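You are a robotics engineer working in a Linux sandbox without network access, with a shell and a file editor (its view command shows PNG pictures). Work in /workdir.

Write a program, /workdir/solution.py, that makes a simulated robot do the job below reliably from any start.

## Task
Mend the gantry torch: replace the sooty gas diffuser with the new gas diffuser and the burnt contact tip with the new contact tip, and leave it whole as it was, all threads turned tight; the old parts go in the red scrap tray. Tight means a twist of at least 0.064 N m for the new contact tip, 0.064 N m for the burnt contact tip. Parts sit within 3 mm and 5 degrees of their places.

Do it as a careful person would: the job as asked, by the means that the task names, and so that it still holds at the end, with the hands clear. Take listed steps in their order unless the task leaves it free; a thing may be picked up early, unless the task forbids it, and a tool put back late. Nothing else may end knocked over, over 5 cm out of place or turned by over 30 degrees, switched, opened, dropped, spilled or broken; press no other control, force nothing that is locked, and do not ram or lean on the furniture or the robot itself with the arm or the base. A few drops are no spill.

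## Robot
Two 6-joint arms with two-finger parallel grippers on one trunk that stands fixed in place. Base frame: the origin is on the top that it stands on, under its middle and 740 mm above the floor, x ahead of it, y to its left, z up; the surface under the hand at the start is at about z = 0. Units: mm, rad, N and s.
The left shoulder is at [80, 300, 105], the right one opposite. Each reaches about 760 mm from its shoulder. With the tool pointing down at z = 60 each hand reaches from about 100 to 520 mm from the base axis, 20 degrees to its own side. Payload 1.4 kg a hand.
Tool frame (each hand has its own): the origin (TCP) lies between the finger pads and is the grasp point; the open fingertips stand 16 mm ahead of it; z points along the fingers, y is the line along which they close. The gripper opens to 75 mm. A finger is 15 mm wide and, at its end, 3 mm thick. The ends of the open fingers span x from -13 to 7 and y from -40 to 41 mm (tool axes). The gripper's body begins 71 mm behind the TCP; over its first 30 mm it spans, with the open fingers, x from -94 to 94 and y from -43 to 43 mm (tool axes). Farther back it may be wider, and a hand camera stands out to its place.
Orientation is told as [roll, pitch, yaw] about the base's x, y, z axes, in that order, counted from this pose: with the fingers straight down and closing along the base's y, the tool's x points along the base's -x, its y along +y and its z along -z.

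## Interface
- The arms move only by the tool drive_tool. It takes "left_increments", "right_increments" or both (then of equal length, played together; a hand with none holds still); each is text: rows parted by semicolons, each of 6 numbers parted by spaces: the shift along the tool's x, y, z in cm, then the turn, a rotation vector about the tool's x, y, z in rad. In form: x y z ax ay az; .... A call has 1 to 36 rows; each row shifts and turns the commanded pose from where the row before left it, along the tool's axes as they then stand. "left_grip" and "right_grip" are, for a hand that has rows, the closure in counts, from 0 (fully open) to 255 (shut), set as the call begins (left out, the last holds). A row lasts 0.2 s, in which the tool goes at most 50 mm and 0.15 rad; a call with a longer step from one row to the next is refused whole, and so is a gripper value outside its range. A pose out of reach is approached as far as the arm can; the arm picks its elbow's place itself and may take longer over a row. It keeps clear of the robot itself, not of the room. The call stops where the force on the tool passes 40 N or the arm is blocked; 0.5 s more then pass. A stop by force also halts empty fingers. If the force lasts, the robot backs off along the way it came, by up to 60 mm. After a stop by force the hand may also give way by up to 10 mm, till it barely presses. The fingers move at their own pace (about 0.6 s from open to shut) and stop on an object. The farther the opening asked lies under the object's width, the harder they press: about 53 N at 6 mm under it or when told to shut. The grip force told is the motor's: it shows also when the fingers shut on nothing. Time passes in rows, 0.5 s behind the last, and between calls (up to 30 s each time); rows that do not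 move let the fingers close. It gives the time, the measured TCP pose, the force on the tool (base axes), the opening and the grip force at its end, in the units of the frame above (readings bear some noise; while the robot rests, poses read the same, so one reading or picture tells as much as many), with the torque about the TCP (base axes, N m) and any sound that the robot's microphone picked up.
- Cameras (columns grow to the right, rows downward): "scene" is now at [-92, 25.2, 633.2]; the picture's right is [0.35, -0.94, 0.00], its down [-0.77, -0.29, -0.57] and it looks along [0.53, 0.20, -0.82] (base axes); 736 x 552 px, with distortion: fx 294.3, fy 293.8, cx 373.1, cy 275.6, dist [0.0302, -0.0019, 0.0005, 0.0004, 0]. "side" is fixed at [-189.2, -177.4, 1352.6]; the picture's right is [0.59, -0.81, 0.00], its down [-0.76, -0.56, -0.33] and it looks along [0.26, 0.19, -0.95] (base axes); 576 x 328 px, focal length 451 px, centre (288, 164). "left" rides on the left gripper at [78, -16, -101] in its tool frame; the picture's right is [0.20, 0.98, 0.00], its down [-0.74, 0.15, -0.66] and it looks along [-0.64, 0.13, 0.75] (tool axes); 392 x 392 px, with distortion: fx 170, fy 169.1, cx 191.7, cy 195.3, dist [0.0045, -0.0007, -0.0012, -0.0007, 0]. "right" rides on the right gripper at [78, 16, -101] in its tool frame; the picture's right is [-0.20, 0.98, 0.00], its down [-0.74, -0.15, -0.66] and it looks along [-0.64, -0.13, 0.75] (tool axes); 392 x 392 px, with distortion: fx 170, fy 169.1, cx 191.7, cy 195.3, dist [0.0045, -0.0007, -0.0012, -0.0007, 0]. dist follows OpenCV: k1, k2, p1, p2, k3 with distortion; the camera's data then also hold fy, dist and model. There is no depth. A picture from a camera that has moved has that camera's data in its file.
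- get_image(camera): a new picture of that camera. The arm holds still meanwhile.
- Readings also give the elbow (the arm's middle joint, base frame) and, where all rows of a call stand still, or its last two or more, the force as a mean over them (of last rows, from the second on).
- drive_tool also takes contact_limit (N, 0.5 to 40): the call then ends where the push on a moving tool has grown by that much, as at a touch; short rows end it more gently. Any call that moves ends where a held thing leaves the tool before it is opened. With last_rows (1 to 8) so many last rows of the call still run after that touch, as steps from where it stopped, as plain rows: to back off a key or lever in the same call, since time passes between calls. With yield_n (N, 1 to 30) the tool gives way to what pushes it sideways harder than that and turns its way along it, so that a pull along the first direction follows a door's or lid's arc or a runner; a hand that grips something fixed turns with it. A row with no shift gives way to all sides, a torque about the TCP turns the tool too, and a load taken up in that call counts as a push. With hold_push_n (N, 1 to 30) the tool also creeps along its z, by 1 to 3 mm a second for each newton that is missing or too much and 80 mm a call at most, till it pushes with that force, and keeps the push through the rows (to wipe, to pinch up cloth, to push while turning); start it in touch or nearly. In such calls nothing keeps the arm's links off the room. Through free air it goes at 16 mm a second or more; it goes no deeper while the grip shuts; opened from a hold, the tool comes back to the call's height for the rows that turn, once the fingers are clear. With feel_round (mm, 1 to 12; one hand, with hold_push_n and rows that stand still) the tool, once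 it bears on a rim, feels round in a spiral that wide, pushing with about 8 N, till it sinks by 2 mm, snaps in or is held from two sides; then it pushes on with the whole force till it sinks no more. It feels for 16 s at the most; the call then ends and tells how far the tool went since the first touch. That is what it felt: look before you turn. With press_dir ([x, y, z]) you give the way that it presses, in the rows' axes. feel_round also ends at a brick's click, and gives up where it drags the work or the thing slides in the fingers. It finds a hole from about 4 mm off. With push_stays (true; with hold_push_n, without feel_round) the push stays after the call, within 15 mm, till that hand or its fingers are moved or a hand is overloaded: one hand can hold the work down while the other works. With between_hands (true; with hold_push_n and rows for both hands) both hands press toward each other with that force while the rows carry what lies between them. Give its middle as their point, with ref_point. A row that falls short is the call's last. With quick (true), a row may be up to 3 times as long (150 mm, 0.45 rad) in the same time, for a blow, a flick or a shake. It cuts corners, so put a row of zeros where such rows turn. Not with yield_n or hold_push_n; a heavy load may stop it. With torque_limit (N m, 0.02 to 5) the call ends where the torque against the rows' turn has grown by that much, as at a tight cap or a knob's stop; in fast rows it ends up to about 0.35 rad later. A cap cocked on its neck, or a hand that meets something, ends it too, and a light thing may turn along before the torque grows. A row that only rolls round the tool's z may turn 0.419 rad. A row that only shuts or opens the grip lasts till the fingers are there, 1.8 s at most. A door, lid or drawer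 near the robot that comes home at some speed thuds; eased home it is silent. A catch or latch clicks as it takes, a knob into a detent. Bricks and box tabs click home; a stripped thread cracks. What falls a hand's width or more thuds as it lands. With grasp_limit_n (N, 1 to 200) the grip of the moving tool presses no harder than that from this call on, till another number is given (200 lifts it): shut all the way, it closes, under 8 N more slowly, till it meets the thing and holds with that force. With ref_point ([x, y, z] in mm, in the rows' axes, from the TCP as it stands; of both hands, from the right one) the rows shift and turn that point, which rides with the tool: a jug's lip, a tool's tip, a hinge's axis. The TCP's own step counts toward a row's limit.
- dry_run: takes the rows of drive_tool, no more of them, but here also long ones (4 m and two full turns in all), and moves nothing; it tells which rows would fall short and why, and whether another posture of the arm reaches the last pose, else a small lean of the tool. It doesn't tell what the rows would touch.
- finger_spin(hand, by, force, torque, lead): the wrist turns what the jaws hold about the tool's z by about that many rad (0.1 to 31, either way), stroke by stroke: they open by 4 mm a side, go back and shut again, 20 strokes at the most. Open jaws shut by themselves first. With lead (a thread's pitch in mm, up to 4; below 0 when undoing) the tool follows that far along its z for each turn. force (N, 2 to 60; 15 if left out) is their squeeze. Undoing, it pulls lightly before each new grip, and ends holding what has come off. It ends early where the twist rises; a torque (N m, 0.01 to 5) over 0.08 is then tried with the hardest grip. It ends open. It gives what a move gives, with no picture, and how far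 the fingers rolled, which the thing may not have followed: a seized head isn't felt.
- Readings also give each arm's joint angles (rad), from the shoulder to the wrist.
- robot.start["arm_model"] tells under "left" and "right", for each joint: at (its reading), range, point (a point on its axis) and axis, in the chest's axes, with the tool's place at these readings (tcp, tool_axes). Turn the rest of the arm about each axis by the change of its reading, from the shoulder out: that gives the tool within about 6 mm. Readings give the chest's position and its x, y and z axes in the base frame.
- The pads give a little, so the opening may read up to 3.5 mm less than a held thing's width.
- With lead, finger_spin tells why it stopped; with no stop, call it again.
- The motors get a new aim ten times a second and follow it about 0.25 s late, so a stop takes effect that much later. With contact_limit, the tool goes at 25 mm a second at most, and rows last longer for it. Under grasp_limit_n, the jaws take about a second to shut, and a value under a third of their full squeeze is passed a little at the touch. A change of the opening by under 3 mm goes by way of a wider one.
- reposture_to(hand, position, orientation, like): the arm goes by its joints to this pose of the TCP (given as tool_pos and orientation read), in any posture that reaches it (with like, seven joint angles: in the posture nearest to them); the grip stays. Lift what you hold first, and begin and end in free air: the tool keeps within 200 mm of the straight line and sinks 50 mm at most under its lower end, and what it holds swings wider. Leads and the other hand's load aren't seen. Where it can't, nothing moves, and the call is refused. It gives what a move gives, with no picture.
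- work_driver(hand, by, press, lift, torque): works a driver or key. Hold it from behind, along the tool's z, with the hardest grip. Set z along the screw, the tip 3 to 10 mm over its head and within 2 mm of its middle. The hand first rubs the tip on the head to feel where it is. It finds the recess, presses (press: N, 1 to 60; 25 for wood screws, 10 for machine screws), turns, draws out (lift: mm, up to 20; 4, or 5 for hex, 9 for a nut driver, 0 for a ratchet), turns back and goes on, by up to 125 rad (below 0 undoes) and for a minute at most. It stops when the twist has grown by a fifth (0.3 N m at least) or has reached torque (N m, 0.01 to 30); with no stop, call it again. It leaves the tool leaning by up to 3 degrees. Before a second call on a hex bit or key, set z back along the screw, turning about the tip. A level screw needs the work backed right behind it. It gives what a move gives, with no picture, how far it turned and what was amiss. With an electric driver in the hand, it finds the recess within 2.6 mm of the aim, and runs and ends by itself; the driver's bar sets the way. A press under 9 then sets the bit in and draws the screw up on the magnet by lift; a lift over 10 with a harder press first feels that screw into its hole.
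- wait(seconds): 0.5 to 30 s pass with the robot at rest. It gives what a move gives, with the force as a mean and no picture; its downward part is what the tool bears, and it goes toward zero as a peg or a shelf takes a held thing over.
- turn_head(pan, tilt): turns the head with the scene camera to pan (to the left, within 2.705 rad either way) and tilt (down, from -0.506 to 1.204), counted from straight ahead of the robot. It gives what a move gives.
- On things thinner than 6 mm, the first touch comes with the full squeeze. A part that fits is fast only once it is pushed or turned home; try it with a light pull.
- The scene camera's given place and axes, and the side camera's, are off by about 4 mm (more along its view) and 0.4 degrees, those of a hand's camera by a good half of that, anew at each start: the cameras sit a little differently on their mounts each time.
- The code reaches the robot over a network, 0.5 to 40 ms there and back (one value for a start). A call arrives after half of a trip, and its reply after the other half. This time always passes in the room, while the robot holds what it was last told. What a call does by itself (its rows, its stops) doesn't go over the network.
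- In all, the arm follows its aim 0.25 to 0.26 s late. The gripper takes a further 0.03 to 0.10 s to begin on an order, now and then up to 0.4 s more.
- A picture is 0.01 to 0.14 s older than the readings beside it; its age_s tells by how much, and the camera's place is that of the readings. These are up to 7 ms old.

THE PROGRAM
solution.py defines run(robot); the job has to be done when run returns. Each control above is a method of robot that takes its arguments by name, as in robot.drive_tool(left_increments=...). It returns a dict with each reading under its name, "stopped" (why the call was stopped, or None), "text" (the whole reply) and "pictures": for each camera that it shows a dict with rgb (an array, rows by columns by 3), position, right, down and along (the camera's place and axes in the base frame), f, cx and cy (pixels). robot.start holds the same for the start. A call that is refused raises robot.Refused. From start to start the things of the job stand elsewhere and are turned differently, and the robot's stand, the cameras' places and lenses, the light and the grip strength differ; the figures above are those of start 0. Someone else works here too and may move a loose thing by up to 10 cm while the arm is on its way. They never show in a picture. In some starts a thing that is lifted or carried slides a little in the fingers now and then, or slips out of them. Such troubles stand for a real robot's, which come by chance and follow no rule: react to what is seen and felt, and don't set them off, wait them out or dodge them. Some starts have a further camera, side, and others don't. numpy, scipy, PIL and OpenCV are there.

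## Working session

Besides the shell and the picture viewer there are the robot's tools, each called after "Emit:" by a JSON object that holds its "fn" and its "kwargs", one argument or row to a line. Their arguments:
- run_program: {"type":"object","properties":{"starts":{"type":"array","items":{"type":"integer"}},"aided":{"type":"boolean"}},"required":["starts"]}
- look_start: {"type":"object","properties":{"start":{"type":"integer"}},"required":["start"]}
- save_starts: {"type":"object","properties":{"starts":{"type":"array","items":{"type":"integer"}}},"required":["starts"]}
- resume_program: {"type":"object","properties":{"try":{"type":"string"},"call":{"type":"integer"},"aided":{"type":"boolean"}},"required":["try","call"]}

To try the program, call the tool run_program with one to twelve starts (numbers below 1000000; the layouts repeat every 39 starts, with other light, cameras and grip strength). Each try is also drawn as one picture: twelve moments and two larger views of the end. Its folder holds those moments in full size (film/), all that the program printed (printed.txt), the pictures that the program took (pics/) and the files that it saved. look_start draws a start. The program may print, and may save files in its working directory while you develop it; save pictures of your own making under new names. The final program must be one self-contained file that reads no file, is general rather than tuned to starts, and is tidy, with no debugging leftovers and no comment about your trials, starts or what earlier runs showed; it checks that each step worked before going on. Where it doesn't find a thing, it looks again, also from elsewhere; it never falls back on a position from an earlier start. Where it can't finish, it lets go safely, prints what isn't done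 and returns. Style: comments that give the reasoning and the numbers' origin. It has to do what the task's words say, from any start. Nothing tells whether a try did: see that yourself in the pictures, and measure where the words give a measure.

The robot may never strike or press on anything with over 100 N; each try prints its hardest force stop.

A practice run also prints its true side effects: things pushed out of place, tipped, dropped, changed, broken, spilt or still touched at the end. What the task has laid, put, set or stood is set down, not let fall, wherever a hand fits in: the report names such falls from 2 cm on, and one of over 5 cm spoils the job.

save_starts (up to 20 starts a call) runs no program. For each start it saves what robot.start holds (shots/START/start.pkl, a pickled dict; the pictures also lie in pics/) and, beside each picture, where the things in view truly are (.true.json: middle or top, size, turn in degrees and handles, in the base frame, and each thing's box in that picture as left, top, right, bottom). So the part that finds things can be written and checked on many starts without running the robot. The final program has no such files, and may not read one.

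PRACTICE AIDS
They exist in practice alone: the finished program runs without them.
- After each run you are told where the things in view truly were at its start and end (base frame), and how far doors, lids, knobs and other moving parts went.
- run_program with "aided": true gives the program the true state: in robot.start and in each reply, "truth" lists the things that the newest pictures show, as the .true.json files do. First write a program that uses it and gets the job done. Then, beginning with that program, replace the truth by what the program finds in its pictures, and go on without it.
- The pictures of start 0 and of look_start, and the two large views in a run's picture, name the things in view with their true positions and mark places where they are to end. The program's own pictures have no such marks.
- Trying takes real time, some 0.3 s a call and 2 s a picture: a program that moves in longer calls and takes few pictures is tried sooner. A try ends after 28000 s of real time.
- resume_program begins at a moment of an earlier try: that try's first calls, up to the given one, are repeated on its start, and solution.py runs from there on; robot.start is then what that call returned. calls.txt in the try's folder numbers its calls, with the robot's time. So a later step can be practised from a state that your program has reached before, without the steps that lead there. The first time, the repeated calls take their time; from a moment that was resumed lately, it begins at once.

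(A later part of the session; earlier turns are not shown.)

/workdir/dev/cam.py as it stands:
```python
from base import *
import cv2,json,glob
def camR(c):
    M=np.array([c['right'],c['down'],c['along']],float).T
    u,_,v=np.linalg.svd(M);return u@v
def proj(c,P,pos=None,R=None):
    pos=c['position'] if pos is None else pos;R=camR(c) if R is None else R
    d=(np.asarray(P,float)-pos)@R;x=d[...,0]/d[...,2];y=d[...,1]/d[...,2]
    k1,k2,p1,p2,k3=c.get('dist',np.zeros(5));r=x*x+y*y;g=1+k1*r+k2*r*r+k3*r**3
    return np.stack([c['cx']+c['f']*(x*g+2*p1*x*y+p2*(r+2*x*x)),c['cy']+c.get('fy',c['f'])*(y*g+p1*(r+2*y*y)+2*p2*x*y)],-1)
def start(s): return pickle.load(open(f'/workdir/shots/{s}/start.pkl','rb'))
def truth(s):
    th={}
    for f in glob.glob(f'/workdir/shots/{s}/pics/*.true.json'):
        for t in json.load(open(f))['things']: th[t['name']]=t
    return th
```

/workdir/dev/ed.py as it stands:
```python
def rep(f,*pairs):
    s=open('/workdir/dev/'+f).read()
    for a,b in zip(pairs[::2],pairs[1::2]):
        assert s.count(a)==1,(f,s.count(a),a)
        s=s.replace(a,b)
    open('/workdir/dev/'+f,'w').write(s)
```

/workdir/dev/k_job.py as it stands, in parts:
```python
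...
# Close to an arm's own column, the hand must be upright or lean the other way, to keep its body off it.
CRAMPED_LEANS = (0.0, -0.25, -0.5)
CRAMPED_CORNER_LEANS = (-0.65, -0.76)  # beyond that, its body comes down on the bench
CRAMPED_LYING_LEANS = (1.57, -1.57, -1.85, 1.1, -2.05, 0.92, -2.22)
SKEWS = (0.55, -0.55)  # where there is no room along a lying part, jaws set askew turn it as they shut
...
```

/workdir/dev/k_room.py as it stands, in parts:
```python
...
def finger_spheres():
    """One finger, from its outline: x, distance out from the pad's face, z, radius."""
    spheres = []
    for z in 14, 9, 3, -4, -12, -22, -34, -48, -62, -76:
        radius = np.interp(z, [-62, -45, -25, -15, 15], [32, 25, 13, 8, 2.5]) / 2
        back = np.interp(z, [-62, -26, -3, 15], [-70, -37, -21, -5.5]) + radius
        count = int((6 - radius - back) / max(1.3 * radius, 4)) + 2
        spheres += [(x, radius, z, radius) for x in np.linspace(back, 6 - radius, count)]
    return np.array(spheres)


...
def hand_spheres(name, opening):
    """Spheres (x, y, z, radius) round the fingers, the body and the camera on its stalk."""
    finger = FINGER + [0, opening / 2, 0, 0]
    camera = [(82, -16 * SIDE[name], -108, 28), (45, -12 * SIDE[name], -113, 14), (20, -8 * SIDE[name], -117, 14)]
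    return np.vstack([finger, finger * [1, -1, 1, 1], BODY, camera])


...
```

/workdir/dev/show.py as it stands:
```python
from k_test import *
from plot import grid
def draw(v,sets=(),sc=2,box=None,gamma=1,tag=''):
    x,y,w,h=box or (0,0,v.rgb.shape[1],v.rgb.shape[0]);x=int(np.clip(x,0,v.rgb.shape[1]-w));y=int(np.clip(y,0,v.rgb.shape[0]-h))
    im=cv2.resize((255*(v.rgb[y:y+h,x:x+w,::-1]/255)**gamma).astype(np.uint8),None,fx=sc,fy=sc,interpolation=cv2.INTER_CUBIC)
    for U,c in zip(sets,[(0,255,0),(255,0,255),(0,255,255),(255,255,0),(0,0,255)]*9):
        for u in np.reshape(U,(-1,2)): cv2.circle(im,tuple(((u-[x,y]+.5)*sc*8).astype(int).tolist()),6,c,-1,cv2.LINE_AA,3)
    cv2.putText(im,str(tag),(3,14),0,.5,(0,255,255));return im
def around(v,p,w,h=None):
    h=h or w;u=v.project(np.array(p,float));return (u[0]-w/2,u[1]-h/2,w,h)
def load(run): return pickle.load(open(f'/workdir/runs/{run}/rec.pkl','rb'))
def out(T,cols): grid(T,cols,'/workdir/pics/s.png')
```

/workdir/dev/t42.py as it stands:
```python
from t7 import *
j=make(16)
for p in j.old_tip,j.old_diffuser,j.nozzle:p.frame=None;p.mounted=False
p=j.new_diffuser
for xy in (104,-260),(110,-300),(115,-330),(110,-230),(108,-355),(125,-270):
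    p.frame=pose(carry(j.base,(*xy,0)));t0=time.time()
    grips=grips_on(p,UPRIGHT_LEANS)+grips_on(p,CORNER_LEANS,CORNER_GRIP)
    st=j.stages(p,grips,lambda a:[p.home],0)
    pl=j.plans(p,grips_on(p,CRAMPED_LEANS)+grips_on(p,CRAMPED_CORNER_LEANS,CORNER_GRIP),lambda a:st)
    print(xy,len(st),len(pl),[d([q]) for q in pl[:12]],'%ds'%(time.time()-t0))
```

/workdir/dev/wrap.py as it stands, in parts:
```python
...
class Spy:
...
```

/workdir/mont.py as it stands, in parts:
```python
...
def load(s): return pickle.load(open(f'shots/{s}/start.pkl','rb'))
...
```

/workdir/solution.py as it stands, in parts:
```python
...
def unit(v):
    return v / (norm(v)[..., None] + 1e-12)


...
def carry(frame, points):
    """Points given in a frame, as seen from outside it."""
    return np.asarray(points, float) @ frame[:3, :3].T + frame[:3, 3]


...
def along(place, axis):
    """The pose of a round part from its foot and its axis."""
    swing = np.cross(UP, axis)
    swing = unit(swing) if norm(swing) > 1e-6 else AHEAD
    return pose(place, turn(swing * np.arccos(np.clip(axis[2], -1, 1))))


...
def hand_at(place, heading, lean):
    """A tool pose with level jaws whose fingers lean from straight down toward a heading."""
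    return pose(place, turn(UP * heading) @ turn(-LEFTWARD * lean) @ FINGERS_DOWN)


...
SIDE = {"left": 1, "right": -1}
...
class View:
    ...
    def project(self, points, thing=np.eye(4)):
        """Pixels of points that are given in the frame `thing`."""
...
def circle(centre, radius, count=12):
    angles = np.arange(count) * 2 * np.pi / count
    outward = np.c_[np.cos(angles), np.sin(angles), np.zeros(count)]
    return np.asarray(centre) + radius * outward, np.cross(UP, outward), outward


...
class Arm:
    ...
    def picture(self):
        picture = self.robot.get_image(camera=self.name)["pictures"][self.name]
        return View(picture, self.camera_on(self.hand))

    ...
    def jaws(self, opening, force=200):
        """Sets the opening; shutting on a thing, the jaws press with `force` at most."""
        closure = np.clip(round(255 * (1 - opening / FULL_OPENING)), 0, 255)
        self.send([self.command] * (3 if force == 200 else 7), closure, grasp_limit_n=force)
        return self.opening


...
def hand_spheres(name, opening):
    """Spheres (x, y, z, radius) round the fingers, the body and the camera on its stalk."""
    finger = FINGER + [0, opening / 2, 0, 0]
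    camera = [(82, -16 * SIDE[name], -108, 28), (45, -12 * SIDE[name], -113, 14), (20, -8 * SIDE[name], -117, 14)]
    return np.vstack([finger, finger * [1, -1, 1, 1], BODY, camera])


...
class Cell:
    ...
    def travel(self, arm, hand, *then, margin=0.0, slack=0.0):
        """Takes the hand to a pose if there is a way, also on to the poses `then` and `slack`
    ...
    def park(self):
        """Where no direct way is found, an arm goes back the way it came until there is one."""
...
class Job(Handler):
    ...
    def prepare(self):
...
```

```bash
cd /workdir/dev; sed -n '/fit_diffuser/,/fit_tip/p' ../runs/068_start523/log.txt | grep -v -E "sees (scrap|tip rack|nozzle|burnt|sooty|new contact)" | cut -c1-260 | head -90
```

```text
 186  422 fit_diffuser ========
 190  434 sees new gas diffuser [ -39.6 -109.7   10. ] up fit1.03 err [1.4 0.3 0. ]
 190  434 survey #22
 193  441 approach new gas diffuser cost14 op38 arc0 r [ -40.8 -109.4   98.7] h-30 l0.28 o38.0
 194  441 sight_torch #23 True r [ -41.3 -107.7   98.5] h-30 l0.28 o38.0 sd0.3
 194  441 sees new gas diffuser [ -40.6 -109.9   10. ] up fit1.03 err [0.4 0.1 0. ]
 196  444 sight_torch #24 True r [ -43.9 -109.5   46.6] h-30 l0.27 o38.0 sd0.3
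 196  444 sees new gas diffuser [-117.2 -109.1   10. ] up fit0.95 err [-0.2  0.9  0. ]
 196  444 TROUBLE the new gas diffuser lies otherwise than it seemed
 202  453    dry: left hand would fall short: row 32, 33, 34, 35, 36 (row 32: the arm would meet the robot's body; short by 58.0 mm and 0.0 rad; no clear posture reache
 203  453    dry: left hand would fall short: row 32, 33, 34, 35, 36 (row 32: the arm would meet the robot's body; short by 58.0 mm and 0.0 rad; no clear posture reache
 203  453 TROUBLE no hand gets at the new gas diffuser
 204  453    dry: left hand would fall short: row 32, 33, 34, 35, 36 (row 32: the arm would meet the robot's body; short by 58.0 mm and 0.0 rad; no clear posture reache
 205  453    dry: left hand would fall short: row 32, 33, 34, 35, 36 (row 32: the arm would meet the robot's body; short by 58.0 mm and 0.0 rad; no clear posture reache
 205  453 TROUBLE no hand gets at the new gas diffuser
 207  458    dry: right hand would fall short: row 12, 13, 14, 15, 16 (row 12: the arm would meet the robot's body; short by 71.0 mm and 0.0 rad; another posture of the
 208  458    dry: right hand would fall short: row 12, 13, 14, 15, 16 (row 12: the arm would meet the robot's body; short by 71.0 mm and 0.0 rad; no clear posture reach
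 208  458 TROUBLE no hand gets at the new gas diffuser
 211  467 approach new gas diffuser cost66 op38 arc0 r [ -88.7 -111.8   65.8] h0 l0.77 o38.0
 212  467 sight_torch #25 False r [ -88.7 -111.8   65.8] h0 l0.77 o38.0 sd2.1
 212  467 sees new gas diffuser [-119.9 -109.9   10. ] up fit1.03 err [-2.9  0.1  0. ]
 214  469 sight_torch #26 False r [-102.6 -111.1   46. ] h0 l0.76 o38.0 sd2.3
 214  469 sees new gas diffuser [-118.9 -110.2   10. ] up fit1.03 err [-1.9 -0.2  0. ]
 224  486 TROUBLE the right hand does not get to its place
 224  486 settle [-0.9  1.3 -7.3] [-0.8  1.1 -7.2] [-0.8  1.  -7.3] [-0.8  0.9 -7.3] [-0.7  0.9 -7.2] [-0.7  0.9 -7.2] [-1.   0.8 -7.4] [-1.   0.8 -7.4] [-0.8  0.7 -7.4]
 224  486 recover ========
 226  488    dry: right hand would fall short: row 1, 2, 3, 4, 5 (row 1: the arm would meet the robot's body; short by 8.0 mm and 0.0 rad; no clear posture reaches the 
 227  488    dry: right hand would fall short: row 1, 2, 3, 4, 5 (row 1: the arm would meet the robot's body; short by 4.0 mm and 0.0 rad; another posture of the arm re
 231  497 fit_diffuser ========
 232  497 sees new gas diffuser [-115.7 -110.3   10. ] up fit1.03 err [ 1.3 -0.3  0. ]
 232  497 survey #27
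 233  497    dry: left hand would fall short: row 32, 33, 34, 35, 36 (row 32: the arm would meet the robot's body; short by 58.0 mm and 0.0 rad; no clear posture reache
 234  497    dry: left hand would fall short: row 32, 33, 34, 35, 36 (row 32: the arm would meet the robot's body; short by 58.0 mm and 0.0 rad; no clear posture reache
 234  497 TROUBLE no hand gets at the new gas diffuser
 235  497    dry: left hand would fall short: row 32, 33, 34, 35, 36 (row 32: the arm would meet the robot's body; short by 58.0 mm and 0.0 rad; no clear posture reache
 236  497    dry: left hand would fall short: row 32, 33, 34, 35, 36 (row 32: the arm would meet the robot's body; short by 58.0 mm and 0.0 rad; no clear posture reache
 236  497 TROUBLE no hand gets at the new gas diffuser
 238  503    dry: right hand would fall short: row 12, 13, 14, 15, 16 (row 12: the arm would meet the robot's body; short by 69.0 mm and 0.0 rad; another posture of the
 239  503    dry: right hand would fall short: row 12, 13, 14, 15, 16 (row 12: the arm would meet the robot's body; short by 69.0 mm and 0.0 rad; no clear posture reach
 239  503 TROUBLE no hand gets at the new gas diffuser
 242  511 approach new gas diffuser cost80 op38 arc0 r [ -89.1 -111.8   66.2] h0 l0.77 o38.4
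 243  511 sight_torch #28 False r [ -89.1 -111.8   66.2] h0 l0.77 o38.4 sd2.1
 243  511 sees new gas diffuser [-119.9 -110.1   10. ] up fit1.03 err [-2.9 -0.1  0. ]
 245  514 sight_torch #29 False r [-102.6 -110.5   44.8] h0 l0.76 o38.4 sd2.3
 245  514 sees new gas diffuser [-119.7 -110.1   10. ] up fit1.03 err [-2.7 -0.1  0. ]
 255  530 TROUBLE the right hand does not get to its place
 255  530 settle [-2.2  0.8 -6.9] [-2.2  0.7 -6.8] [-2.3  0.6 -6.9] [-2.3  0.6 -6.8] [-2.4  0.3 -7.1] [-2.4  0.4 -7. ] [-2.1  0.8 -7.1] [-1.1  0.8 -7. ] [-0.9  0.4 -7.1]
 255  530 recover ========
 257  532    dry: right hand would fall short: row 1, 2, 3, 4, 5 (row 1: the arm would meet the robot's body; short by 10.0 mm and 0.017 rad; no clear posture reaches t
 258  532    dry: right hand would fall short: row 1, 2, 3, 4, 5 (row 1: the arm would meet the robot's body; short by 7.0 mm and 0.017 rad; another posture of the arm 
 262  541 fit_diffuser ========
 263  541 sees new gas diffuser [-115.7 -110.3   10. ] up fit1.03 err [ 1.3 -0.3  0. ]
 263  541 survey #30
 264  541    dry: left hand would fall short: row 32, 33, 34, 35, 36 (row 32: the arm would meet the robot's body; short by 58.0 mm and 0.0 rad; no clear posture reache
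 265  541    dry: left hand would fall short: row 32, 33, 34, 35, 36 (row 32: the arm would meet the robot's body; short by 58.0 mm and 0.0 rad; no clear posture reache
 265  541 TROUBLE no hand gets at the new gas diffuser
 266  541    dry: left hand would fall short: row 32, 33, 34, 35, 36 (row 32: the arm would meet the robot's body; short by 58.0 mm and 0.0 rad; no clear posture reache
 267  541    dry: left hand would fall short: row 32, 33, 34, 35, 36 (row 32: the arm would meet the robot's body; short by 58.0 mm and 0.0 rad; no clear posture reache
 267  541 TROUBLE no hand gets at the new gas diffuser
 269  547    dry: right hand would fall short: row 12, 13, 14, 15, 16 (row 12: the arm would meet the robot's body; short by 74.0 mm and 0.0 rad; another posture of the
 270  547    dry: right hand would fall short: row 12, 13, 14, 15, 16 (row 12: the arm would meet the robot's body; short by 74.0 mm and 0.0 rad; no clear posture reach
 270  547 TROUBLE no hand gets at the new gas diffuser
 273  553 approach new gas diffuser cost95 op38 arc0 r [ -94.2 -124.4   68.4] h-30 l0.65 o38.3
 274  553 sight_torch #31 True r [ -93.5 -124.5   67.7] h-30 l0.65 o38.3 sd0.4
 274  553 sees new gas diffuser [-118.  -109.4   10. ] up fit1.03 err [-1.   0.6  0. ]
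 276  555 sight_torch #32 True r [-105.6 -117.8   46.6] h-30 l0.66 o38.3 sd0.3
 276  555 sees new gas diffuser [-117.8 -109.7   10. ] up fit1.03 err [-0.8  0.3  0. ]
 280  563 shut_on r [-113.1 -112.5   24. ] h-30 l0.64 o18.6 F[-0.1  0.4  0.4]
 281  566 lift r [ -90.4 -125.2   69.9] h-29 l0.62 o18.6
 285  579 sight_torch #33 True r [-194.5   36.3   96.4] h-164 l0.64 o18.6 sd0.3 load err [ 1.6 -0.9 -0.6]
 285  579 measure_load [ 0.6 -0.2  1.4 -0.   0.2  0. ] 51 -> err [ 1.  -0.9  0.8]
 285  579 bring r [-194.5   36.3   96.4] h-164 l0.64 o18.6 goal [-177.5   41.7    0. ]
 287  584 let_go r [-189.9   38.4   24.4] h-163 l0.66 o18.6 foot [-185.1   40.5    1.9] F[ 0.5 -0.6  2.2]
 296  615 approach new gas diffuser cost34 op38 arc0 l [-173.3   45.3   95.2] h-165 l0.42 o38.3
 297  615 sight_torch #34 False l [-173.3   45.3   95.2] h-165 l0.42 o38.3 sd3.2
 297  615 sees new gas diffuser [-192.    40.8   10. ] up fit1.03 err [ 1.  -0.2  0. ]
 299  618 sight_torch #35 False l [-184.2   44.4   45.8] h-164 l0.42 o38.3 sd3.5
 299  618 sees new gas diffuser [-192.9   40.9   10. ] up fit1.03 err [ 0.1 -0.1  0. ]
 304  627 shut_on l [-188.7   41.9   20.4] h-165 l0.43 o18.8 F[-0.2  1.7 -0.3]
 305  630 lift l [-177.9   43.4   88. ] h-165 l0.42 o18.8
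 308  635 sight_torch #36 True l [  0.6   1.8 149.3] h-74 l0.44 o18.8 sd0.4 load err [ 0.7 -1.4 -1. ]
 308  635 measure_load [ 0.1  0.1  0.7 -0.   0.   0. ] 28 -> err [ 0.8 -1.5 -0.3]
 308  635 bring l [  0.6   1.8 149.3] h-74 l0.44 o18.8 goal [ 0.  0. 79.]
 310  637 sight_torch #37 True l [ -1.8   3.9 124.2] h-75 l0.41 o18.8 sd0.3 load err [ 0.3 -1.2 -0.6]
 318  650 foot_height [ -0.2   0.  100.7] F[ 1.1 -1.4  2.2]
 318  650 foot_height [ -0.2   0.  100.7] F[ 1.1 -1.4  2.2]
 318  650 foot_height [ -0.4   0.4 100.9] F[ 1.1 -1.4  2.2]
 325  662 foot_height [ 0.6 -0.7 94.7] F[ 0.1 -0.2 -0.5]
 325  662 foot_height [ 0.6 -0.7 94.7] F[ 0.1 -0.2 -0.5]
 326  664 foot_height [ 0.7 -0.6 79.1] F[0.  0.  0.7]
```

```bash
cd /workdir/dev; python3 - <<'E'
import pickle,re,numpy as np
np.set_printoptions(precision=3,suppress=True,linewidth=200)
M=pickle.load(open('../runs/068_start523/miss.pkl','rb'))
for m in M:
    if 213<=m['n']<=224 or 248<=m['n']<=255:
        t=m['text'];print(m['n'],m['miss'].round(1),m['short'],re.findall(r'right_ft_\w+: (\[.*?\])',t),[l for l in t.split('\n') if 'lean' in l or 'touch' in l])
E
sed -n '/fit_diffuser/,/fit_tip/p' ../runs/068_start523/log.txt | grep -E "sees (tip rack|new contact)"
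```

```text
213 [ 1.2  1.1 -0.3] [-0.001  0.001 -0.003 -0.002  0.009  0.013] ['[0.3, 0.0, -0.7]', '[-0.03, 0.04, -0.02]'] []
215 [ 1.4  1.1 -0.4] [-0.     0.007 -0.006 -0.001  0.006  0.003] ['[-1.7, 0.0, 0.1]', '[0.0, -0.03, 0.01]'] []
216 [-1.   1.2 -7.3] [-0.     0.018  0.015 -0.037  0.009 -0.001] ['[0.6, -2.7, 6.3]', '[0.24, -0.88, -0.37]'] []
217 [-0.9  1.  -7.1] [ 0.006  0.017  0.013 -0.036  0.005 -0.001] ['[-0.5, -2.0, 8.9]', '[0.21, -0.89, -0.29]'] []
218 [-0.9  1.1 -7.2] [ 0.016  0.016  0.012 -0.035 -0.    -0.007] ['[1.1, -4.2, 8.1]', '[0.31, -1.12, -0.39]'] []
219 [-0.9  0.9 -7.2] [ 0.015  0.017  0.012 -0.035 -0.    -0.005] ['[1.4, -5.3, 9.8]', '[0.37, -1.2, -0.61]'] []
220 [-0.8  0.9 -7.1] [ 0.015  0.016  0.012 -0.035  0.    -0.003] ['[2.8, -3.6, 12.4]', '[0.45, -1.63, -0.67]'] []
221 [-0.8  0.8 -7.1] [ 0.016  0.017  0.011 -0.035  0.    -0.   ] ['[3.5, -5.9, 13.5]', '[0.48, -1.71, -0.83]'] []
222 [-1.1  0.8 -7.3] [ 0.014  0.017  0.013 -0.036  0.002  0.001] ['[3.6, -6.8, 13.7]', '[0.53, -1.84, -0.91]'] []
223 [-1.1  0.7 -7.3] [ 0.016  0.017  0.013 -0.036  0.     0.002] ['[4.6, -7.1, 15.4]', '[0.51, -1.92, -0.98]'] []
224 [-1.   0.6 -7.3] [ 0.004  0.013  0.016 -0.038  0.004 -0.001] ['[2.8, -7.1, 15.7]', '[0.5, -1.86, -0.99]'] []
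248 [-2.2  0.7 -6.7] [ 0.017  0.015  0.015 -0.033 -0.001 -0.007] ['[1.3, -4.4, 8.2]', '[0.32, -1.12, -0.55]'] []
249 [-2.3  0.6 -6.8] [ 0.016  0.015  0.016 -0.034 -0.    -0.004] ['[3.0, -4.6, 9.9]', '[0.33, -1.35, -0.65]'] []
250 [-2.3  0.6 -6.8] [ 0.015  0.015  0.016 -0.034  0.    -0.003] ['[3.0, -4.9, 11.1]', '[0.44, -1.52, -0.61]'] []
251 [-2.5  0.3 -7. ] [ 0.015  0.016  0.017 -0.035 -0.    -0.   ] ['[4.6, -6.5, 12.8]', '[0.49, -1.74, -0.83]'] []
252 [-2.5  0.4 -6.9] [ 0.016  0.015  0.017 -0.035  0.    -0.001] ['[4.4, -5.7, 14.0]', '[0.48, -1.77, -0.8]'] []
253 [-2.2  0.7 -7. ] [ 0.016  0.016  0.016 -0.035  0.002  0.   ] ['[5.5, -7.7, 15.4]', '[0.56, -1.94, -0.94]'] []
254 [-1.2  0.7 -6.9] [ 0.001  0.014  0.015 -0.035  0.006  0.001] ['[5.8, -6.5, 14.7]', '[0.45, -1.91, -0.9]'] []
255 [-1.   0.4 -7. ] [ 0.012  0.013  0.013 -0.035  0.001  0.004] ['[4.7, -7.8, 17.1]', '[0.57, -2.14, -1.12]'] []
 190  434 sees tip rack [  29.5 -220.1    8. ] up fit1.00 err False
 190  434 sees new contact tip [-88.8 -61.9  22.5] up fit0.97 err [ 1.2 -0.9 -0.5]
 232  497 sees tip rack [  29.9 -220.2    8. ] up fit1.00 err False
 232  497 sees new contact tip [-88.9 -61.8  22.5] up fit0.97 err [ 1.1 -0.8 -0.5]
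 263  541 sees tip rack [  29.8 -220.2    8. ] up fit1.00 err False
 263  541 sees new contact tip [-88.9 -61.8  22.5] up fit0.96 err [ 1.1 -0.8 -0.5]
```

```bash
cd /workdir/dev; cat > probe_side.py <<'E'
# development only: one hand's camera looks at the other hand from the side
from wrap import *
import wrap
def run(robot):
    wrap.LOG=open('log.txt','w');j=J[0]=Job(Spy(robot));j.prepare();j.park();r,l=j.arms;D=[]
    r.jaws(38)
    print(j.travel(r,j.base@hand_at((260,-170,170),0,.3)))
    for h in hand_at((240,20,230),-1.57,1.3),hand_at((300,0,150),-1.7,1.57):
        print(j.travel(l,j.base@h));v=l.picture();D.append((v,r.hand))
    j.park();pickle.dump(D,open('side.pkl','wb'))
E
printf "import sys\nsys.path.insert(0,'/workdir/dev')\nfrom probe_side import run\n" > ../solution.py
```

```text
(no output)
```

Emit:
{"fn": "run_program", "kwargs": {
  "starts": [412],
  "aided": true
}}

```text
start 412: the program ran to its end; ended at 109 s after 47 calls; force stops 0; side effects: none; picture: runs/069_start412/film.png
truly, at the start (base frame, mm): new gas diffuser middle [152.0, -9.0, 10.0], turned 5.0 degrees; new contact tip middle [116.0, -100.0, 23.0], turned -72.0 degrees; long copper nozzle middle [280.0, 60.0, 103.0], turned -90.0 degrees; scrap top [270.0, 360.0, 4.0], turned -90.0 degrees; red scrap tray middle [270.0, 360.0, 16.0], turned -90.0 degrees; leaflet middle [530.0, 123.0, 133.0], turned -103.0 degrees
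truly, at the end (base frame, mm): new gas diffuser middle [152.0, -9.0, 10.0], turned 5.0 degrees; new contact tip middle [116.0, -100.0, 23.0], turned -72.0 degrees; long copper nozzle middle [280.0, 60.0, 103.0], turned -90.0 degrees; scrap top [270.0, 360.0, 4.0], turned -90.0 degrees; red scrap tray middle [270.0, 360.0, 16.0], turned -90.0 degrees; leaflet middle [530.0, 123.0, 133.0], turned -103.0 degrees
True
True
True
```

```bash
cd /workdir/dev; cp solution_v5.py ../solution.py; cat > t44.py <<'E'
from k_steps import *
from show import draw,out,around
import pickle
T=[]
for v,h in pickle.load(open('/workdir/runs/069_start412/side.pkl','rb')):
    S=hand_spheres('right',38);P=[]
    for s in S:
        if s[3]>10:
            c=carry(h,s[:3]);P.append(v.project(carry(along(c,unit(v.eye-c)),circle((0,0,0),s[3],24)[0])))
    K=[v.project(np.array([(-103,y,-56) for y in(-44,44)],float),h),v.project(np.array([(-94,y,-71) for y in(-43,43)],float),h)]
    b=around(v,carry(h,(-30,0,-70)),220)
    T+=[draw(v,[np.zeros((1,2))]+K,3,b,.6),draw(v,[np.vstack(P)]+K,3,b,.6)]
out(T,2)
E
python3 t44.py
```

```text
(no output)
```

View /workdir/pics/s.png

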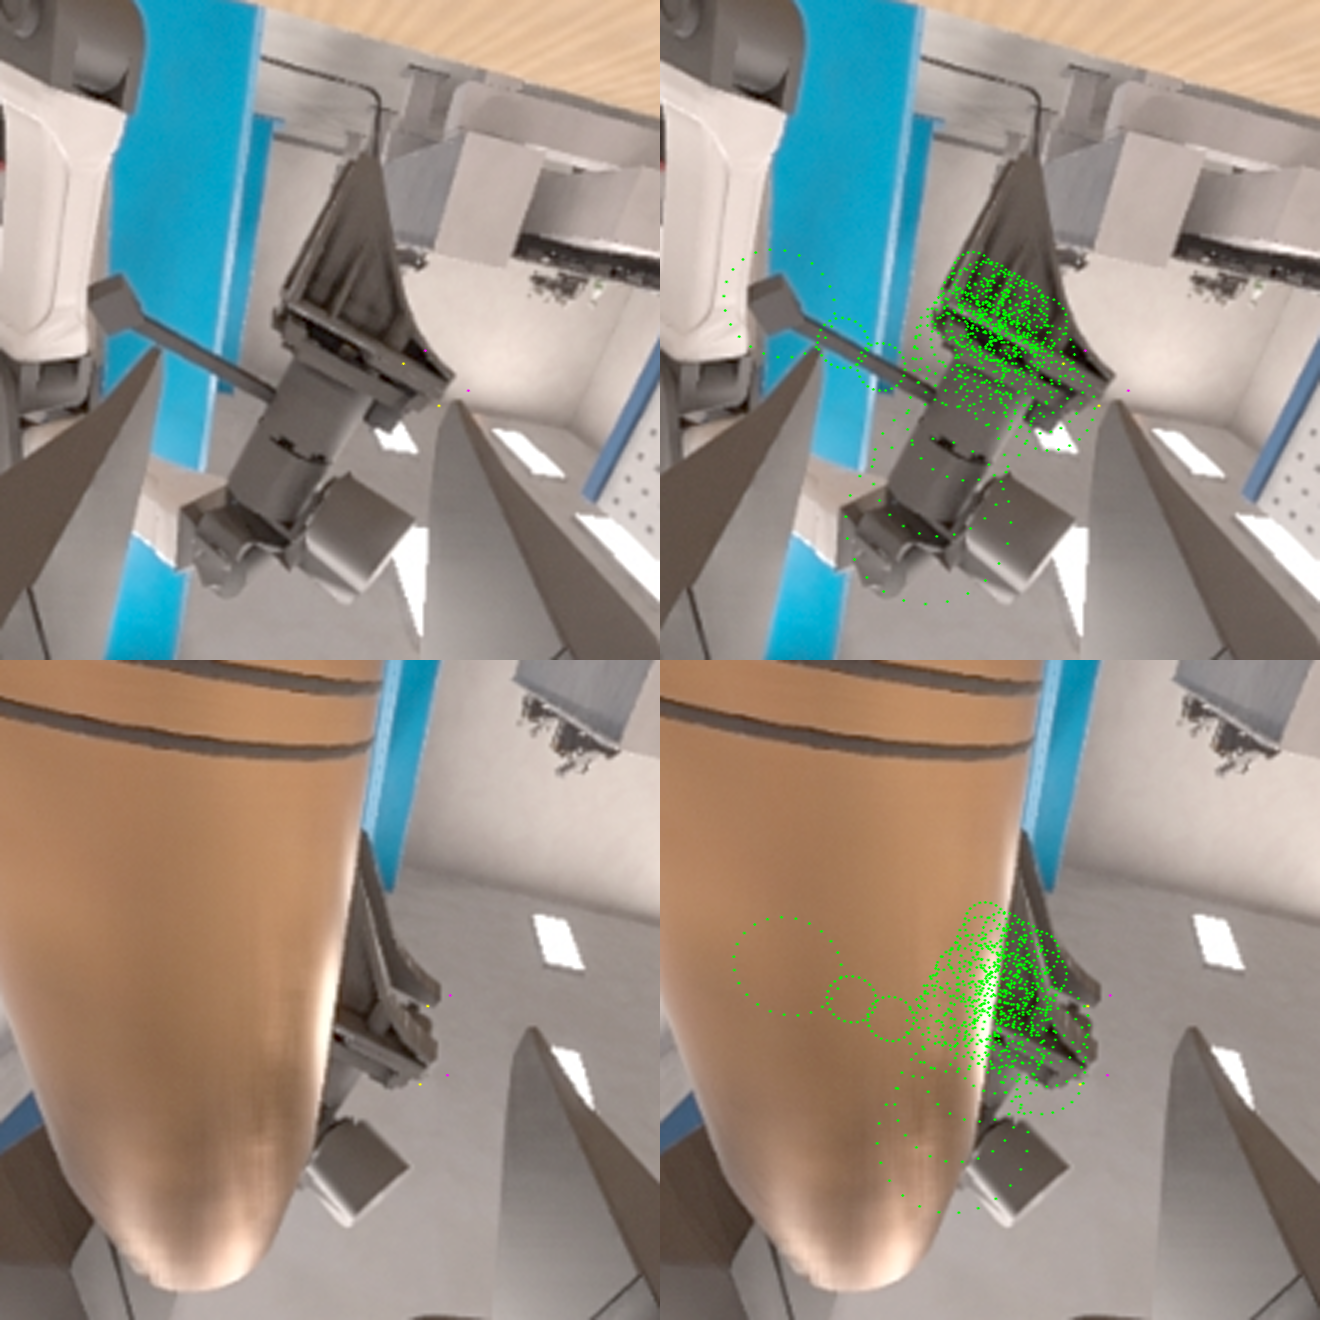

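```bash
cd /workdir/dev; nproc; cp t7.py cam.py bak_v5/; (cd bak_v5; PYTHONPATH=/workdir/dev OMP_NUM_THREADS=1 timeout 560 python3 t7.py $(seq 0 38) > /tmp/old.txt 2>&1 &) ; cat > e.py <<'E'
import ed
ed.rep('k_room.py','''    spheres = []
    for z in 14,''','''    spheres = [(-88, 10, -61, 11), (-70, 10, -57, 11)]  # its root flares out along the rail
    for z in 14,''')
ed.rep('k_job.py','''CRAMPED_LEANS = (0.0, -0.25, -0.5)
CRAMPED_CORNER_LEANS = (-0.65, -0.76)  # beyond that, its body comes down on the bench
CRAMPED_LYING_LEANS = (1.57, -1.57, -1.85, 1.1, -2.05, 0.92, -2.22)''',
'''CRAMPED_LEANS, CRAMPED_CORNER_LEANS = (0.0, -0.25, -0.5), (-0.62, -0.68)
CRAMPED_LYING_LEANS = (1.57, -1.57, -1.85, 1.1, -2.05)''')
E
python3 e.py;  OMP_NUM_THREADS=1 timeout 560 python3 t7.py $(seq 0 38) > /tmp/new.txt 2>&1; sleep 5; paste -d'\n' /tmp/old.txt /tmp/new.txt | cut -c1-170
```

```text
2
Traceback (most recent call last):
0 l-59/0.28/4 [-130  -60] l-105/0.28/7x9 l-45/0.28/12 |r59/0.28/12 |l-29/0.28/9 l14/0.28/1x9 |l-59/0.28/4 l-45/0.42/12 3s
  File "/workdir/dev/bak_v5/t7.py", line 2, in <module>
1 r75/0.28/4 [-105  115] r-14/0.28/7x9 l-59/0.28/12 |r90/0.15/30 |NONE stage15 r0/2.15/58 r105/0.28/1x9 |r75/0.28/4 r45/0.42/12 7s
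    from k_steps import *
2 r59/0.42/6 [-130   65] l-119/0.42/11x9 l-59/0.28/12 |r29/0.28/13 |r-14/0.15/27 r105/0.28/1x9 |r59/0.42/6 r45/0.42/12 3s
  File "/workdir/dev/bak_v5/k_steps.py", line 1, in <module>
3 r59/0.42/6 [-130   65] l-119/0.42/11x9 l-59/0.28/12 |r45/0.28/12 |r29/0.28/11 r105/0.28/1x9 |r59/0.42/6 r45/0.42/12 3s
    from k_job import *
4 r59/0.28/4 [-130  165] r-29/0.28/7x9 r29/0.28/12 |r45/0.28/14 |NONE stage20 r-180/-1.30/2 r90/0.28/1x9 |r59/0.28/4 r29/0.42/12 4s
  File "/workdir/dev/bak_v5/k_job.py", line 1, in <module>
5 r29/0.42/7 [ 95 -10] r0/0.28/7x9 r29/0.28/12 |r59/0.28/12 |r0/0.15/24 r119/0.42/7x9 |r29/0.42/7 r29/0.42/14 3s
    from k_cell import *
6 r14/0.42/6 [ 145 -135] r-29/0.28/7x9 r29/0.28/12 |r75/0.28/11 |r14/0.28/8 r90/0.28/1x9 |r75/0.42/9 r29/0.42/12 2s
  File "/workdir/dev/bak_v5/k_cell.py", line 1, in <module>
7 r59/0.42/6 [-130   65] l-119/0.42/11x9 l-59/0.28/12 |r29/0.28/11 |r0/0.28/9 r105/0.28/1x9 |r59/0.42/6 r45/0.42/12 3s
    from k_find import *
8 r59/0.42/6 [-130   15] l-119/0.42/11x9 l-59/0.28/12 |r0/0.28/12 |NONE stage29 r0/1.85/17 l0/0.42/5x9 |l-59/0.42/6 l-59/0.42/12 6s
  File "/workdir/dev/bak_v5/k_find.py", line 1, in <module>
9 r59/0.42/6 [-130   65] l-119/0.42/11x9 l-59/0.28/12 |r45/0.28/12 |r59/0.28/9 r105/0.28/1x9 |r59/0.42/6 r45/0.42/12 2s
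    from k_room import *
10 r59/0.42/6 [-130   65] l-119/0.42/11x9 l-59/0.28/12 |l-29/0.28/11 |r45/0.28/9 r105/0.28/1x9 |r59/0.42/6 r45/0.42/12 2s
  File "/workdir/dev/bak_v5/k_room.py", line 1, in <module>
11 r59/0.42/6 [  45 -110] l-119/0.28/7x9 l-59/0.28/13 |r75/0.28/11 |l-105/0.28/12 l0/0.28/1x9 |l-29/0.28/4 l-59/0.42/12 3s
    from k_arm import *
12 r75/0.42/7 [-105  165] r-14/0.28/7x9 r45/0.28/11 |r29/0.28/13 |r14/0.28/10 r105/0.28/1x9 |r75/0.42/7 r45/0.42/12 2s
  File "/workdir/dev/bak_v5/k_arm.py", line 1, in <module>
13 r45/0.42/6 [-130  -60] l-119/0.42/11x9 l-59/0.28/12 |l-59/0.28/11 |r29/0.28/8 r105/0.28/1x9 |r45/0.42/6 r45/0.42/12 3s
    from k_vis import *
14 r59/0.42/6 [-130   65] l-119/0.42/11x9 l-59/0.28/12 |r59/0.28/12 |r29/0.28/9 r105/0.28/1x9 |r59/0.42/6 r45/0.42/12 3s
  File "/workdir/dev/bak_v5/k_vis.py", line 1, in <module>
15 r45/0.42/6 [ -30 -110] l-119/0.42/11x9 l-59/0.28/12 |l-75/0.28/11 |r59/0.42/21 r105/0.28/1x9 |r45/0.42/6 r45/0.42/12 2s
    from k_geom import *
16 r75/0.42/7 [-105  165] r-14/0.28/7x9 r45/0.28/11 |r-29/0.28/14 |r0/0.28/19 r105/0.28/1x9 |r75/0.42/7 r45/0.42/12 2s
  File "/workdir/dev/bak_v5/k_geom.py", line 6, in <module>
17 r59/0.28/4 [-130   90] r-14/0.42/11x9 l-59/0.28/13 |r59/0.28/12 |r14/0.28/9 r105/0.28/1x9 |r59/0.28/4 r45/0.42/12 2s
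    import cv2
18 r45/0.28/3 [  95 -110] r-14/0.42/11x9 l-59/0.28/13 |r75/0.28/11 |r59/0.28/8 r105/0.28/1x9 |r45/0.28/3 r45/0.42/12 2s
ModuleNotFoundError: No module named 'cv2'
19 r59/0.42/6 [-130   65] l-119/0.42/11x9 l-59/0.28/12 |r0/0.28/12 |l-59/0.28/9 r105/0.28/1x9 |r59/0.42/6 r45/0.42/12 2s

20 r59/0.28/4 [-130  140] r-29/0.28/7x9 r29/0.28/12 |r0/0.28/12 |r90/0.28/10 r90/0.28/1x9 |r59/0.28/4 r29/0.42/12 2s

21 r59/0.42/6 [-105  -85] l-119/0.42/11x9 l-59/0.28/12 |r75/0.28/11 |r29/0.28/8 l0/0.42/5x9 |r59/0.42/6 l-59/0.42/12 3s

22 l-45/0.28/4 [95 90] l-105/0.28/7x9 l-45/0.28/12 |l-75/0.28/11 |r45/0.28/9 l14/0.28/1x9 |l-45/0.28/4 l-45/0.42/12 2s

23 l-45/0.28/3 [  20 -110] l-105/0.28/7x9 l-45/0.28/12 |r90/0.28/12 |r135/0.42/21 l14/0.28/1x9 |l-29/0.28/4 l-45/0.42/12 3s

24 r29/0.42/6 [ 120 -185] l-119/0.42/11x9 l-59/0.28/12 |r45/0.28/11 |l-75/0.28/9 r105/0.28/1x9 |r45/0.42/6 r45/0.42/12 3s

25 r59/0.28/4 [-130  140] r-29/0.28/7x9 r29/0.28/12 |r29/0.28/13 |r14/0.28/8 r90/0.28/1x9 |r59/0.28/4 r29/0.42/12 2s

26 r59/0.42/6 [-130   65] l-119/0.42/11x9 l-59/0.28/12 |r14/0.28/11 |r29/0.28/8 r105/0.28/1x9 |r59/0.42/6 r45/0.42/12 2s

27 r59/0.42/6 [-130   65] l-119/0.42/11x9 l-59/0.28/12 |r29/0.28/11 |r0/0.28/9 r105/0.28/1x9 |r59/0.42/6 r45/0.42/12 2s

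28 r29/0.28/3 [  70 -110] r-29/0.28/7x9 r29/0.28/12 |r-14/0.28/13 |r0/0.28/10 r90/0.28/1x9 |r29/0.28/3 r29/0.42/12 3s

29 l-45/0.28/4 [ 95 190] l-105/0.28/7x9 l-45/0.28/12 |l-59/0.28/11 |l-59/0.28/8 l14/0.28/1x9 |l-45/0.28/4 l-45/0.42/12 3s

30 r59/0.28/4 [-130  140] r-29/0.28/7x9 r29/0.28/12 |r-14/0.28/13 |r0/0.28/9 r90/0.28/1x9 |r59/0.28/4 r29/0.42/12 3s

31 l-75/0.42/6 [-155  -85] l-105/0.28/7x9 l-45/0.28/12 |r119/0.28/16 |l-59/0.28/8 l14/0.28/1x9 |r59/0.42/7 l-45/0.42/12 3s

32 r14/0.42/7 [ 120 -160] l-119/0.42/11x9 l-59/0.28/12 |r59/0.28/12 |r75/0.28/8 r105/0.28/1x9 |r75/0.42/8 r45/0.42/12 3s

33 l-45/0.42/17 [-105  115] l-135/0.28/7x9 l-75/0.28/19 |r29/0.28/13 |r150/0.42/22 r119/0.28/1x9 |l-119/0.56/23 r59/0.42/12 5s

34 r59/0.42/6 [-130   65] l-119/0.42/11x9 l-59/0.28/12 |r29/0.28/11 |l-45/0.28/9 r105/0.28/1x9 |r59/0.42/6 r45/0.42/12 3s

35 r59/0.28/4 [-130  140] r-29/0.28/7x9 r29/0.28/12 |r14/0.28/11 |r14/0.72/66 r90/0.28/1x9 |r59/0.28/4 r29/0.42/12 3s

36 r45/0.42/6 [ 120 -160] l-119/0.42/11x9 l-59/0.28/12 |l-75/0.28/11 |r0/0.28/9 r105/0.28/1x9 |r45/0.42/6 r45/0.42/12 3s

37 r59/0.42/6 [-130   65] l-119/0.42/11x9 l-59/0.28/12 |l-45/0.28/11 |r45/0.28/9 r105/0.28/1x9 |r59/0.42/6 r45/0.42/12 3s

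38 l-59/0.28/3 [  20 -110] l-119/0.28/7x9 l-59/0.28/13 |l-135/0.70/40 |r105/0.28/13 l0/0.28/1x9 |l-29/0.28/4 l-59/0.42/12 4s
```

```bash
cd /workdir/dev/bak_v5; PYTHONPATH=$PYTHONPATH:/workdir/dev OMP_NUM_THREADS=1 timeout 560 python3 t7.py $(seq 0 38) > /tmp/old.txt 2>&1; diff <(sed 's/ [0-9]*s$//' /tmp/old.txt) <(sed 's/ [0-9]*s$//' /tmp/new.txt); cd ..; python3 t42.py; cat probe_fuzz.py probe_skew.py
```

```text
3,5c3,5
< 2 r59/0.42/6 [-130   65] l-119/0.42/11x9 l-59/0.28/12 |r29/0.28/13 |r-14/0.15/25 r105/0.28/1x9 |r59/0.42/6 r45/0.42/12
< 3 r59/0.42/6 [-130   65] l-119/0.42/11x9 l-59/0.28/12 |r45/0.28/12 |r29/0.28/8 r105/0.28/1x9 |r59/0.42/6 r45/0.42/12
< 4 r59/0.28/4 [-130  165] r-29/0.28/7x9 r29/0.28/12 |r45/0.28/14 |NONE stage18 r-180/-1.30/2 r90/0.28/1x9 |r59/0.28/4 r29/0.42/12
---
> 2 r59/0.42/6 [-130   65] l-119/0.42/11x9 l-59/0.28/12 |r29/0.28/13 |r-14/0.15/27 r105/0.28/1x9 |r59/0.42/6 r45/0.42/12
> 3 r59/0.42/6 [-130   65] l-119/0.42/11x9 l-59/0.28/12 |r45/0.28/12 |r29/0.28/11 r105/0.28/1x9 |r59/0.42/6 r45/0.42/12
> 4 r59/0.28/4 [-130  165] r-29/0.28/7x9 r29/0.28/12 |r45/0.28/14 |NONE stage20 r-180/-1.30/2 r90/0.28/1x9 |r59/0.28/4 r29/0.42/12
7c7
< 6 r14/0.42/6 [ 145 -135] r-29/0.28/7x9 r29/0.28/12 |r75/0.28/11 |r14/0.28/8 r90/0.28/1x9 |r45/0.42/6 r29/0.42/12
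---
> 6 r14/0.42/6 [ 145 -135] r-29/0.28/7x9 r29/0.28/12 |r75/0.28/11 |r14/0.28/8 r90/0.28/1x9 |r75/0.42/9 r29/0.42/12
9c9
< 8 r59/0.42/6 [-130   15] l-119/0.42/11x9 l-59/0.28/12 |r0/0.28/12 |NONE stage30 r0/1.85/15 l0/0.42/5x9 |l-59/0.42/6 l-59/0.42/12
---
> 8 r59/0.42/6 [-130   15] l-119/0.42/11x9 l-59/0.28/12 |r0/0.28/12 |NONE stage29 r0/1.85/17 l0/0.42/5x9 |l-59/0.42/6 l-59/0.42/12
11c11
< 10 r59/0.42/6 [-130   65] l-119/0.42/11x9 l-59/0.28/12 |l-29/0.28/11 |r45/0.28/8 r105/0.28/1x9 |r59/0.42/6 r45/0.42/12
---
> 10 r59/0.42/6 [-130   65] l-119/0.42/11x9 l-59/0.28/12 |l-29/0.28/11 |r45/0.28/9 r105/0.28/1x9 |r59/0.42/6 r45/0.42/12
16c16
< 15 r45/0.42/6 [ -30 -110] l-119/0.42/11x9 l-59/0.28/12 |l-75/0.28/11 |r29/0.42/14 r105/0.28/1x9 |r45/0.42/6 r45/0.42/12
---
> 15 r45/0.42/6 [ -30 -110] l-119/0.42/11x9 l-59/0.28/12 |l-75/0.28/11 |r59/0.42/21 r105/0.28/1x9 |r45/0.42/6 r45/0.42/12
20c20
< 19 r59/0.42/6 [-130   65] l-119/0.42/11x9 l-59/0.28/12 |r0/0.28/12 |r45/0.28/8 r105/0.28/1x9 |r59/0.42/6 r45/0.42/12
---
> 19 r59/0.42/6 [-130   65] l-119/0.42/11x9 l-59/0.28/12 |r0/0.28/12 |l-59/0.28/9 r105/0.28/1x9 |r59/0.42/6 r45/0.42/12
33,34c33,34
< 32 r59/0.42/7 [ 120 -160] l-119/0.42/11x9 l-59/0.28/12 |r59/0.28/12 |r75/0.28/8 r105/0.28/1x9 |r59/0.42/7 r45/0.42/12
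< 33 l-45/0.42/17 [-105  115] l-135/0.28/7x9 l-75/0.28/19 |r29/0.28/13 |r150/0.42/22 r119/0.28/1x9 |l-119/0.56/16 r59/0.42/12
---
> 32 r14/0.42/7 [ 120 -160] l-119/0.42/11x9 l-59/0.28/12 |r59/0.28/12 |r75/0.28/8 r105/0.28/1x9 |r75/0.42/8 r45/0.42/12
> 33 l-45/0.42/17 [-105  115] l-135/0.28/7x9 l-75/0.28/19 |r29/0.28/13 |r150/0.42/22 r119/0.28/1x9 |l-119/0.56/23 r59/0.42/12
37c37
< 36 r29/0.42/6 [ 120 -160] l-119/0.42/11x9 l-59/0.28/12 |l-75/0.28/11 |r0/0.28/9 r105/0.28/1x9 |r29/0.42/6 r45/0.42/12
---
> 36 r45/0.42/6 [ 120 -160] l-119/0.42/11x9 l-59/0.28/12 |l-75/0.28/11 |r0/0.28/9 r105/0.28/1x9 |r45/0.42/6 r45/0.42/12
39c39
< 38 l-59/0.28/3 [  20 -110] l-119/0.28/7x9 l-59/0.28/13 |l-135/0.70/39 |r105/0.28/13 l0/0.28/1x9 |l-29/0.28/4 l-59/0.42/12
---
> 38 l-59/0.28/3 [  20 -110] l-119/0.28/7x9 l-59/0.28/13 |l-135/0.70/40 |r105/0.28/13 l0/0.28/1x9 |l-29/0.28/4 l-59/0.42/12
(104, -260) 4 0 [] 2s
(110, -300) 4 0 [] 1s
(115, -330) 4 0 [] 1s
(110, -230) 4 0 [] 2s
(108, -355) 4 0 [] 1s
(125, -270) 4 0 [] 2s
# development only: interrupts the job at random moves, to exercise the recovery
from wrap import *
import wrap,random
def run(robot):
    rng=random.Random(int(abs(robot.start['left_tool_pos'][0]*1000+robot.start['right_tool_pos'][1]*77)))
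    f=Arm.follow;state={'next':rng.randint(15,110),'n':0}
    def follow(a,*x,**k):
        f(a,*x,**k)
        if NCALL[0]>=state['next'] and state['n']<6:
            state['n']+=1;state['next']=NCALL[0]+rng.randint(40,170)
            fr=[s.name for s in traceback.extract_stack()[:-1] if 'k_' in s.filename]
            raise Trouble('INJECTED in '+'>'.join(fr[2:]))
    Arm.follow=follow
    wrap.run(robot)
# development only: forces the last choice of grips (cramped or askew) for each new part, once
from wrap import *
import wrap
def run(robot):
    done=set();lay=Handler.lay_out;pick=Handler.pick_up;inside=[]
    def lay_out(j,p,stages,choices):
        if p.name not in done:choices=choices[-1:] if not p.standing else [choices[-1][1+(p is j.new_tip):]]
        inside.append(1)
        try:lay(j,p,stages,choices);done.add(p.name)
        finally:inside.pop()
    def pick_up(j,p,plans):
        if p.name not in done and not inside:raise NoAccess('forced')
        return pick(j,p,plans)
    Handler.lay_out=lay_out;Handler.pick_up=pick_up
    wrap.run(robot)
```

```bash
cd /workdir/dev; cat > e.py <<'E'
import ed
ed.rep('k_room.py','''(82, -16 * SIDE[name], -108, 28)''','''(82, -16 * SIDE[name], -109, 25)''')
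E
python3 e.py; sed -i 's/<420/<240/' probe_reach.py; printf "import sys\nsys.path.insert(0,'/workdir/dev')\nfrom probe_reach import run\n" > ../solution.py
```

```text
(no output)
```

Emit:
{"fn": "run_program", "kwargs": {
  "starts": [412,413],
  "aided": true
}}

```text
start 412: the program ran to its end; ended at 110 s after 484 calls; force stops 0; side effects: none; picture: runs/070_start412/film.png
truly, at the start (base frame, mm): new gas diffuser middle [152.0, -9.0, 10.0], turned 5.0 degrees; new contact tip middle [116.0, -100.0, 23.0], turned -72.0 degrees; long copper nozzle middle [280.0, 60.0, 103.0], turned -90.0 degrees; scrap top [270.0, 360.0, 4.0], turned -90.0 degrees; red scrap tray middle [270.0, 360.0, 16.0], turned -90.0 degrees; leaflet middle [530.0, 123.0, 133.0], turned -103.0 degrees
truly, at the end (base frame, mm): new gas diffuser middle [152.0, -9.0, 10.0], turned 5.0 degrees; new contact tip middle [116.0, -100.0, 23.0], turned -72.0 degrees; long copper nozzle middle [280.0, 60.0, 103.0], turned -90.0 degrees; scrap top [270.0, 360.0, 4.0], turned -90.0 degrees; red scrap tray middle [270.0, 360.0, 16.0], turned -90.0 degrees; leaflet middle [530.0, 123.0, 133.0], turned -103.0 degrees

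start 413: the program ran to its end; ended at 127 s after 404 calls; force stops 0; side effects: none; picture: runs/070_start413/film.png
truly, at the start (base frame, mm): new gas diffuser middle [120.0, 7.0, 10.0], turned 32.0 degrees; new contact tip middle [142.0, -194.0, 23.0], turned 112.0 degrees; long copper nozzle middle [230.0, 110.0, 103.0], turned -90.0 degrees; burnt contact tip middle [230.0, 110.0, 117.0], turned -90.0 degrees; scrap top [220.0, 410.0, 4.0], turned -90.0 degrees; red scrap tray middle [220.0, 410.0, 16.0], turned -90.0 degrees; leaflet middle [433.0, 112.0, 133.0], turned -92.0 degrees
truly, at the end (base frame, mm): new gas diffuser middle [120.0, 7.0, 10.0], turned 32.0 degrees; new contact tip middle [142.0, -194.0, 23.0], turned 112.0 degrees; long copper nozzle middle [230.0, 110.0, 103.0], turned -90.0 degrees; burnt contact tip middle [230.0, 110.0, 117.0], turned -90.0 degrees; scrap top [220.0, 410.0, 4.0], turned -90.0 degrees; red scrap tray middle [220.0, 410.0, 16.0], turned -90.0 degrees; leaflet middle [433.0, 112.0, 133.0], turned -92.0 degrees
```

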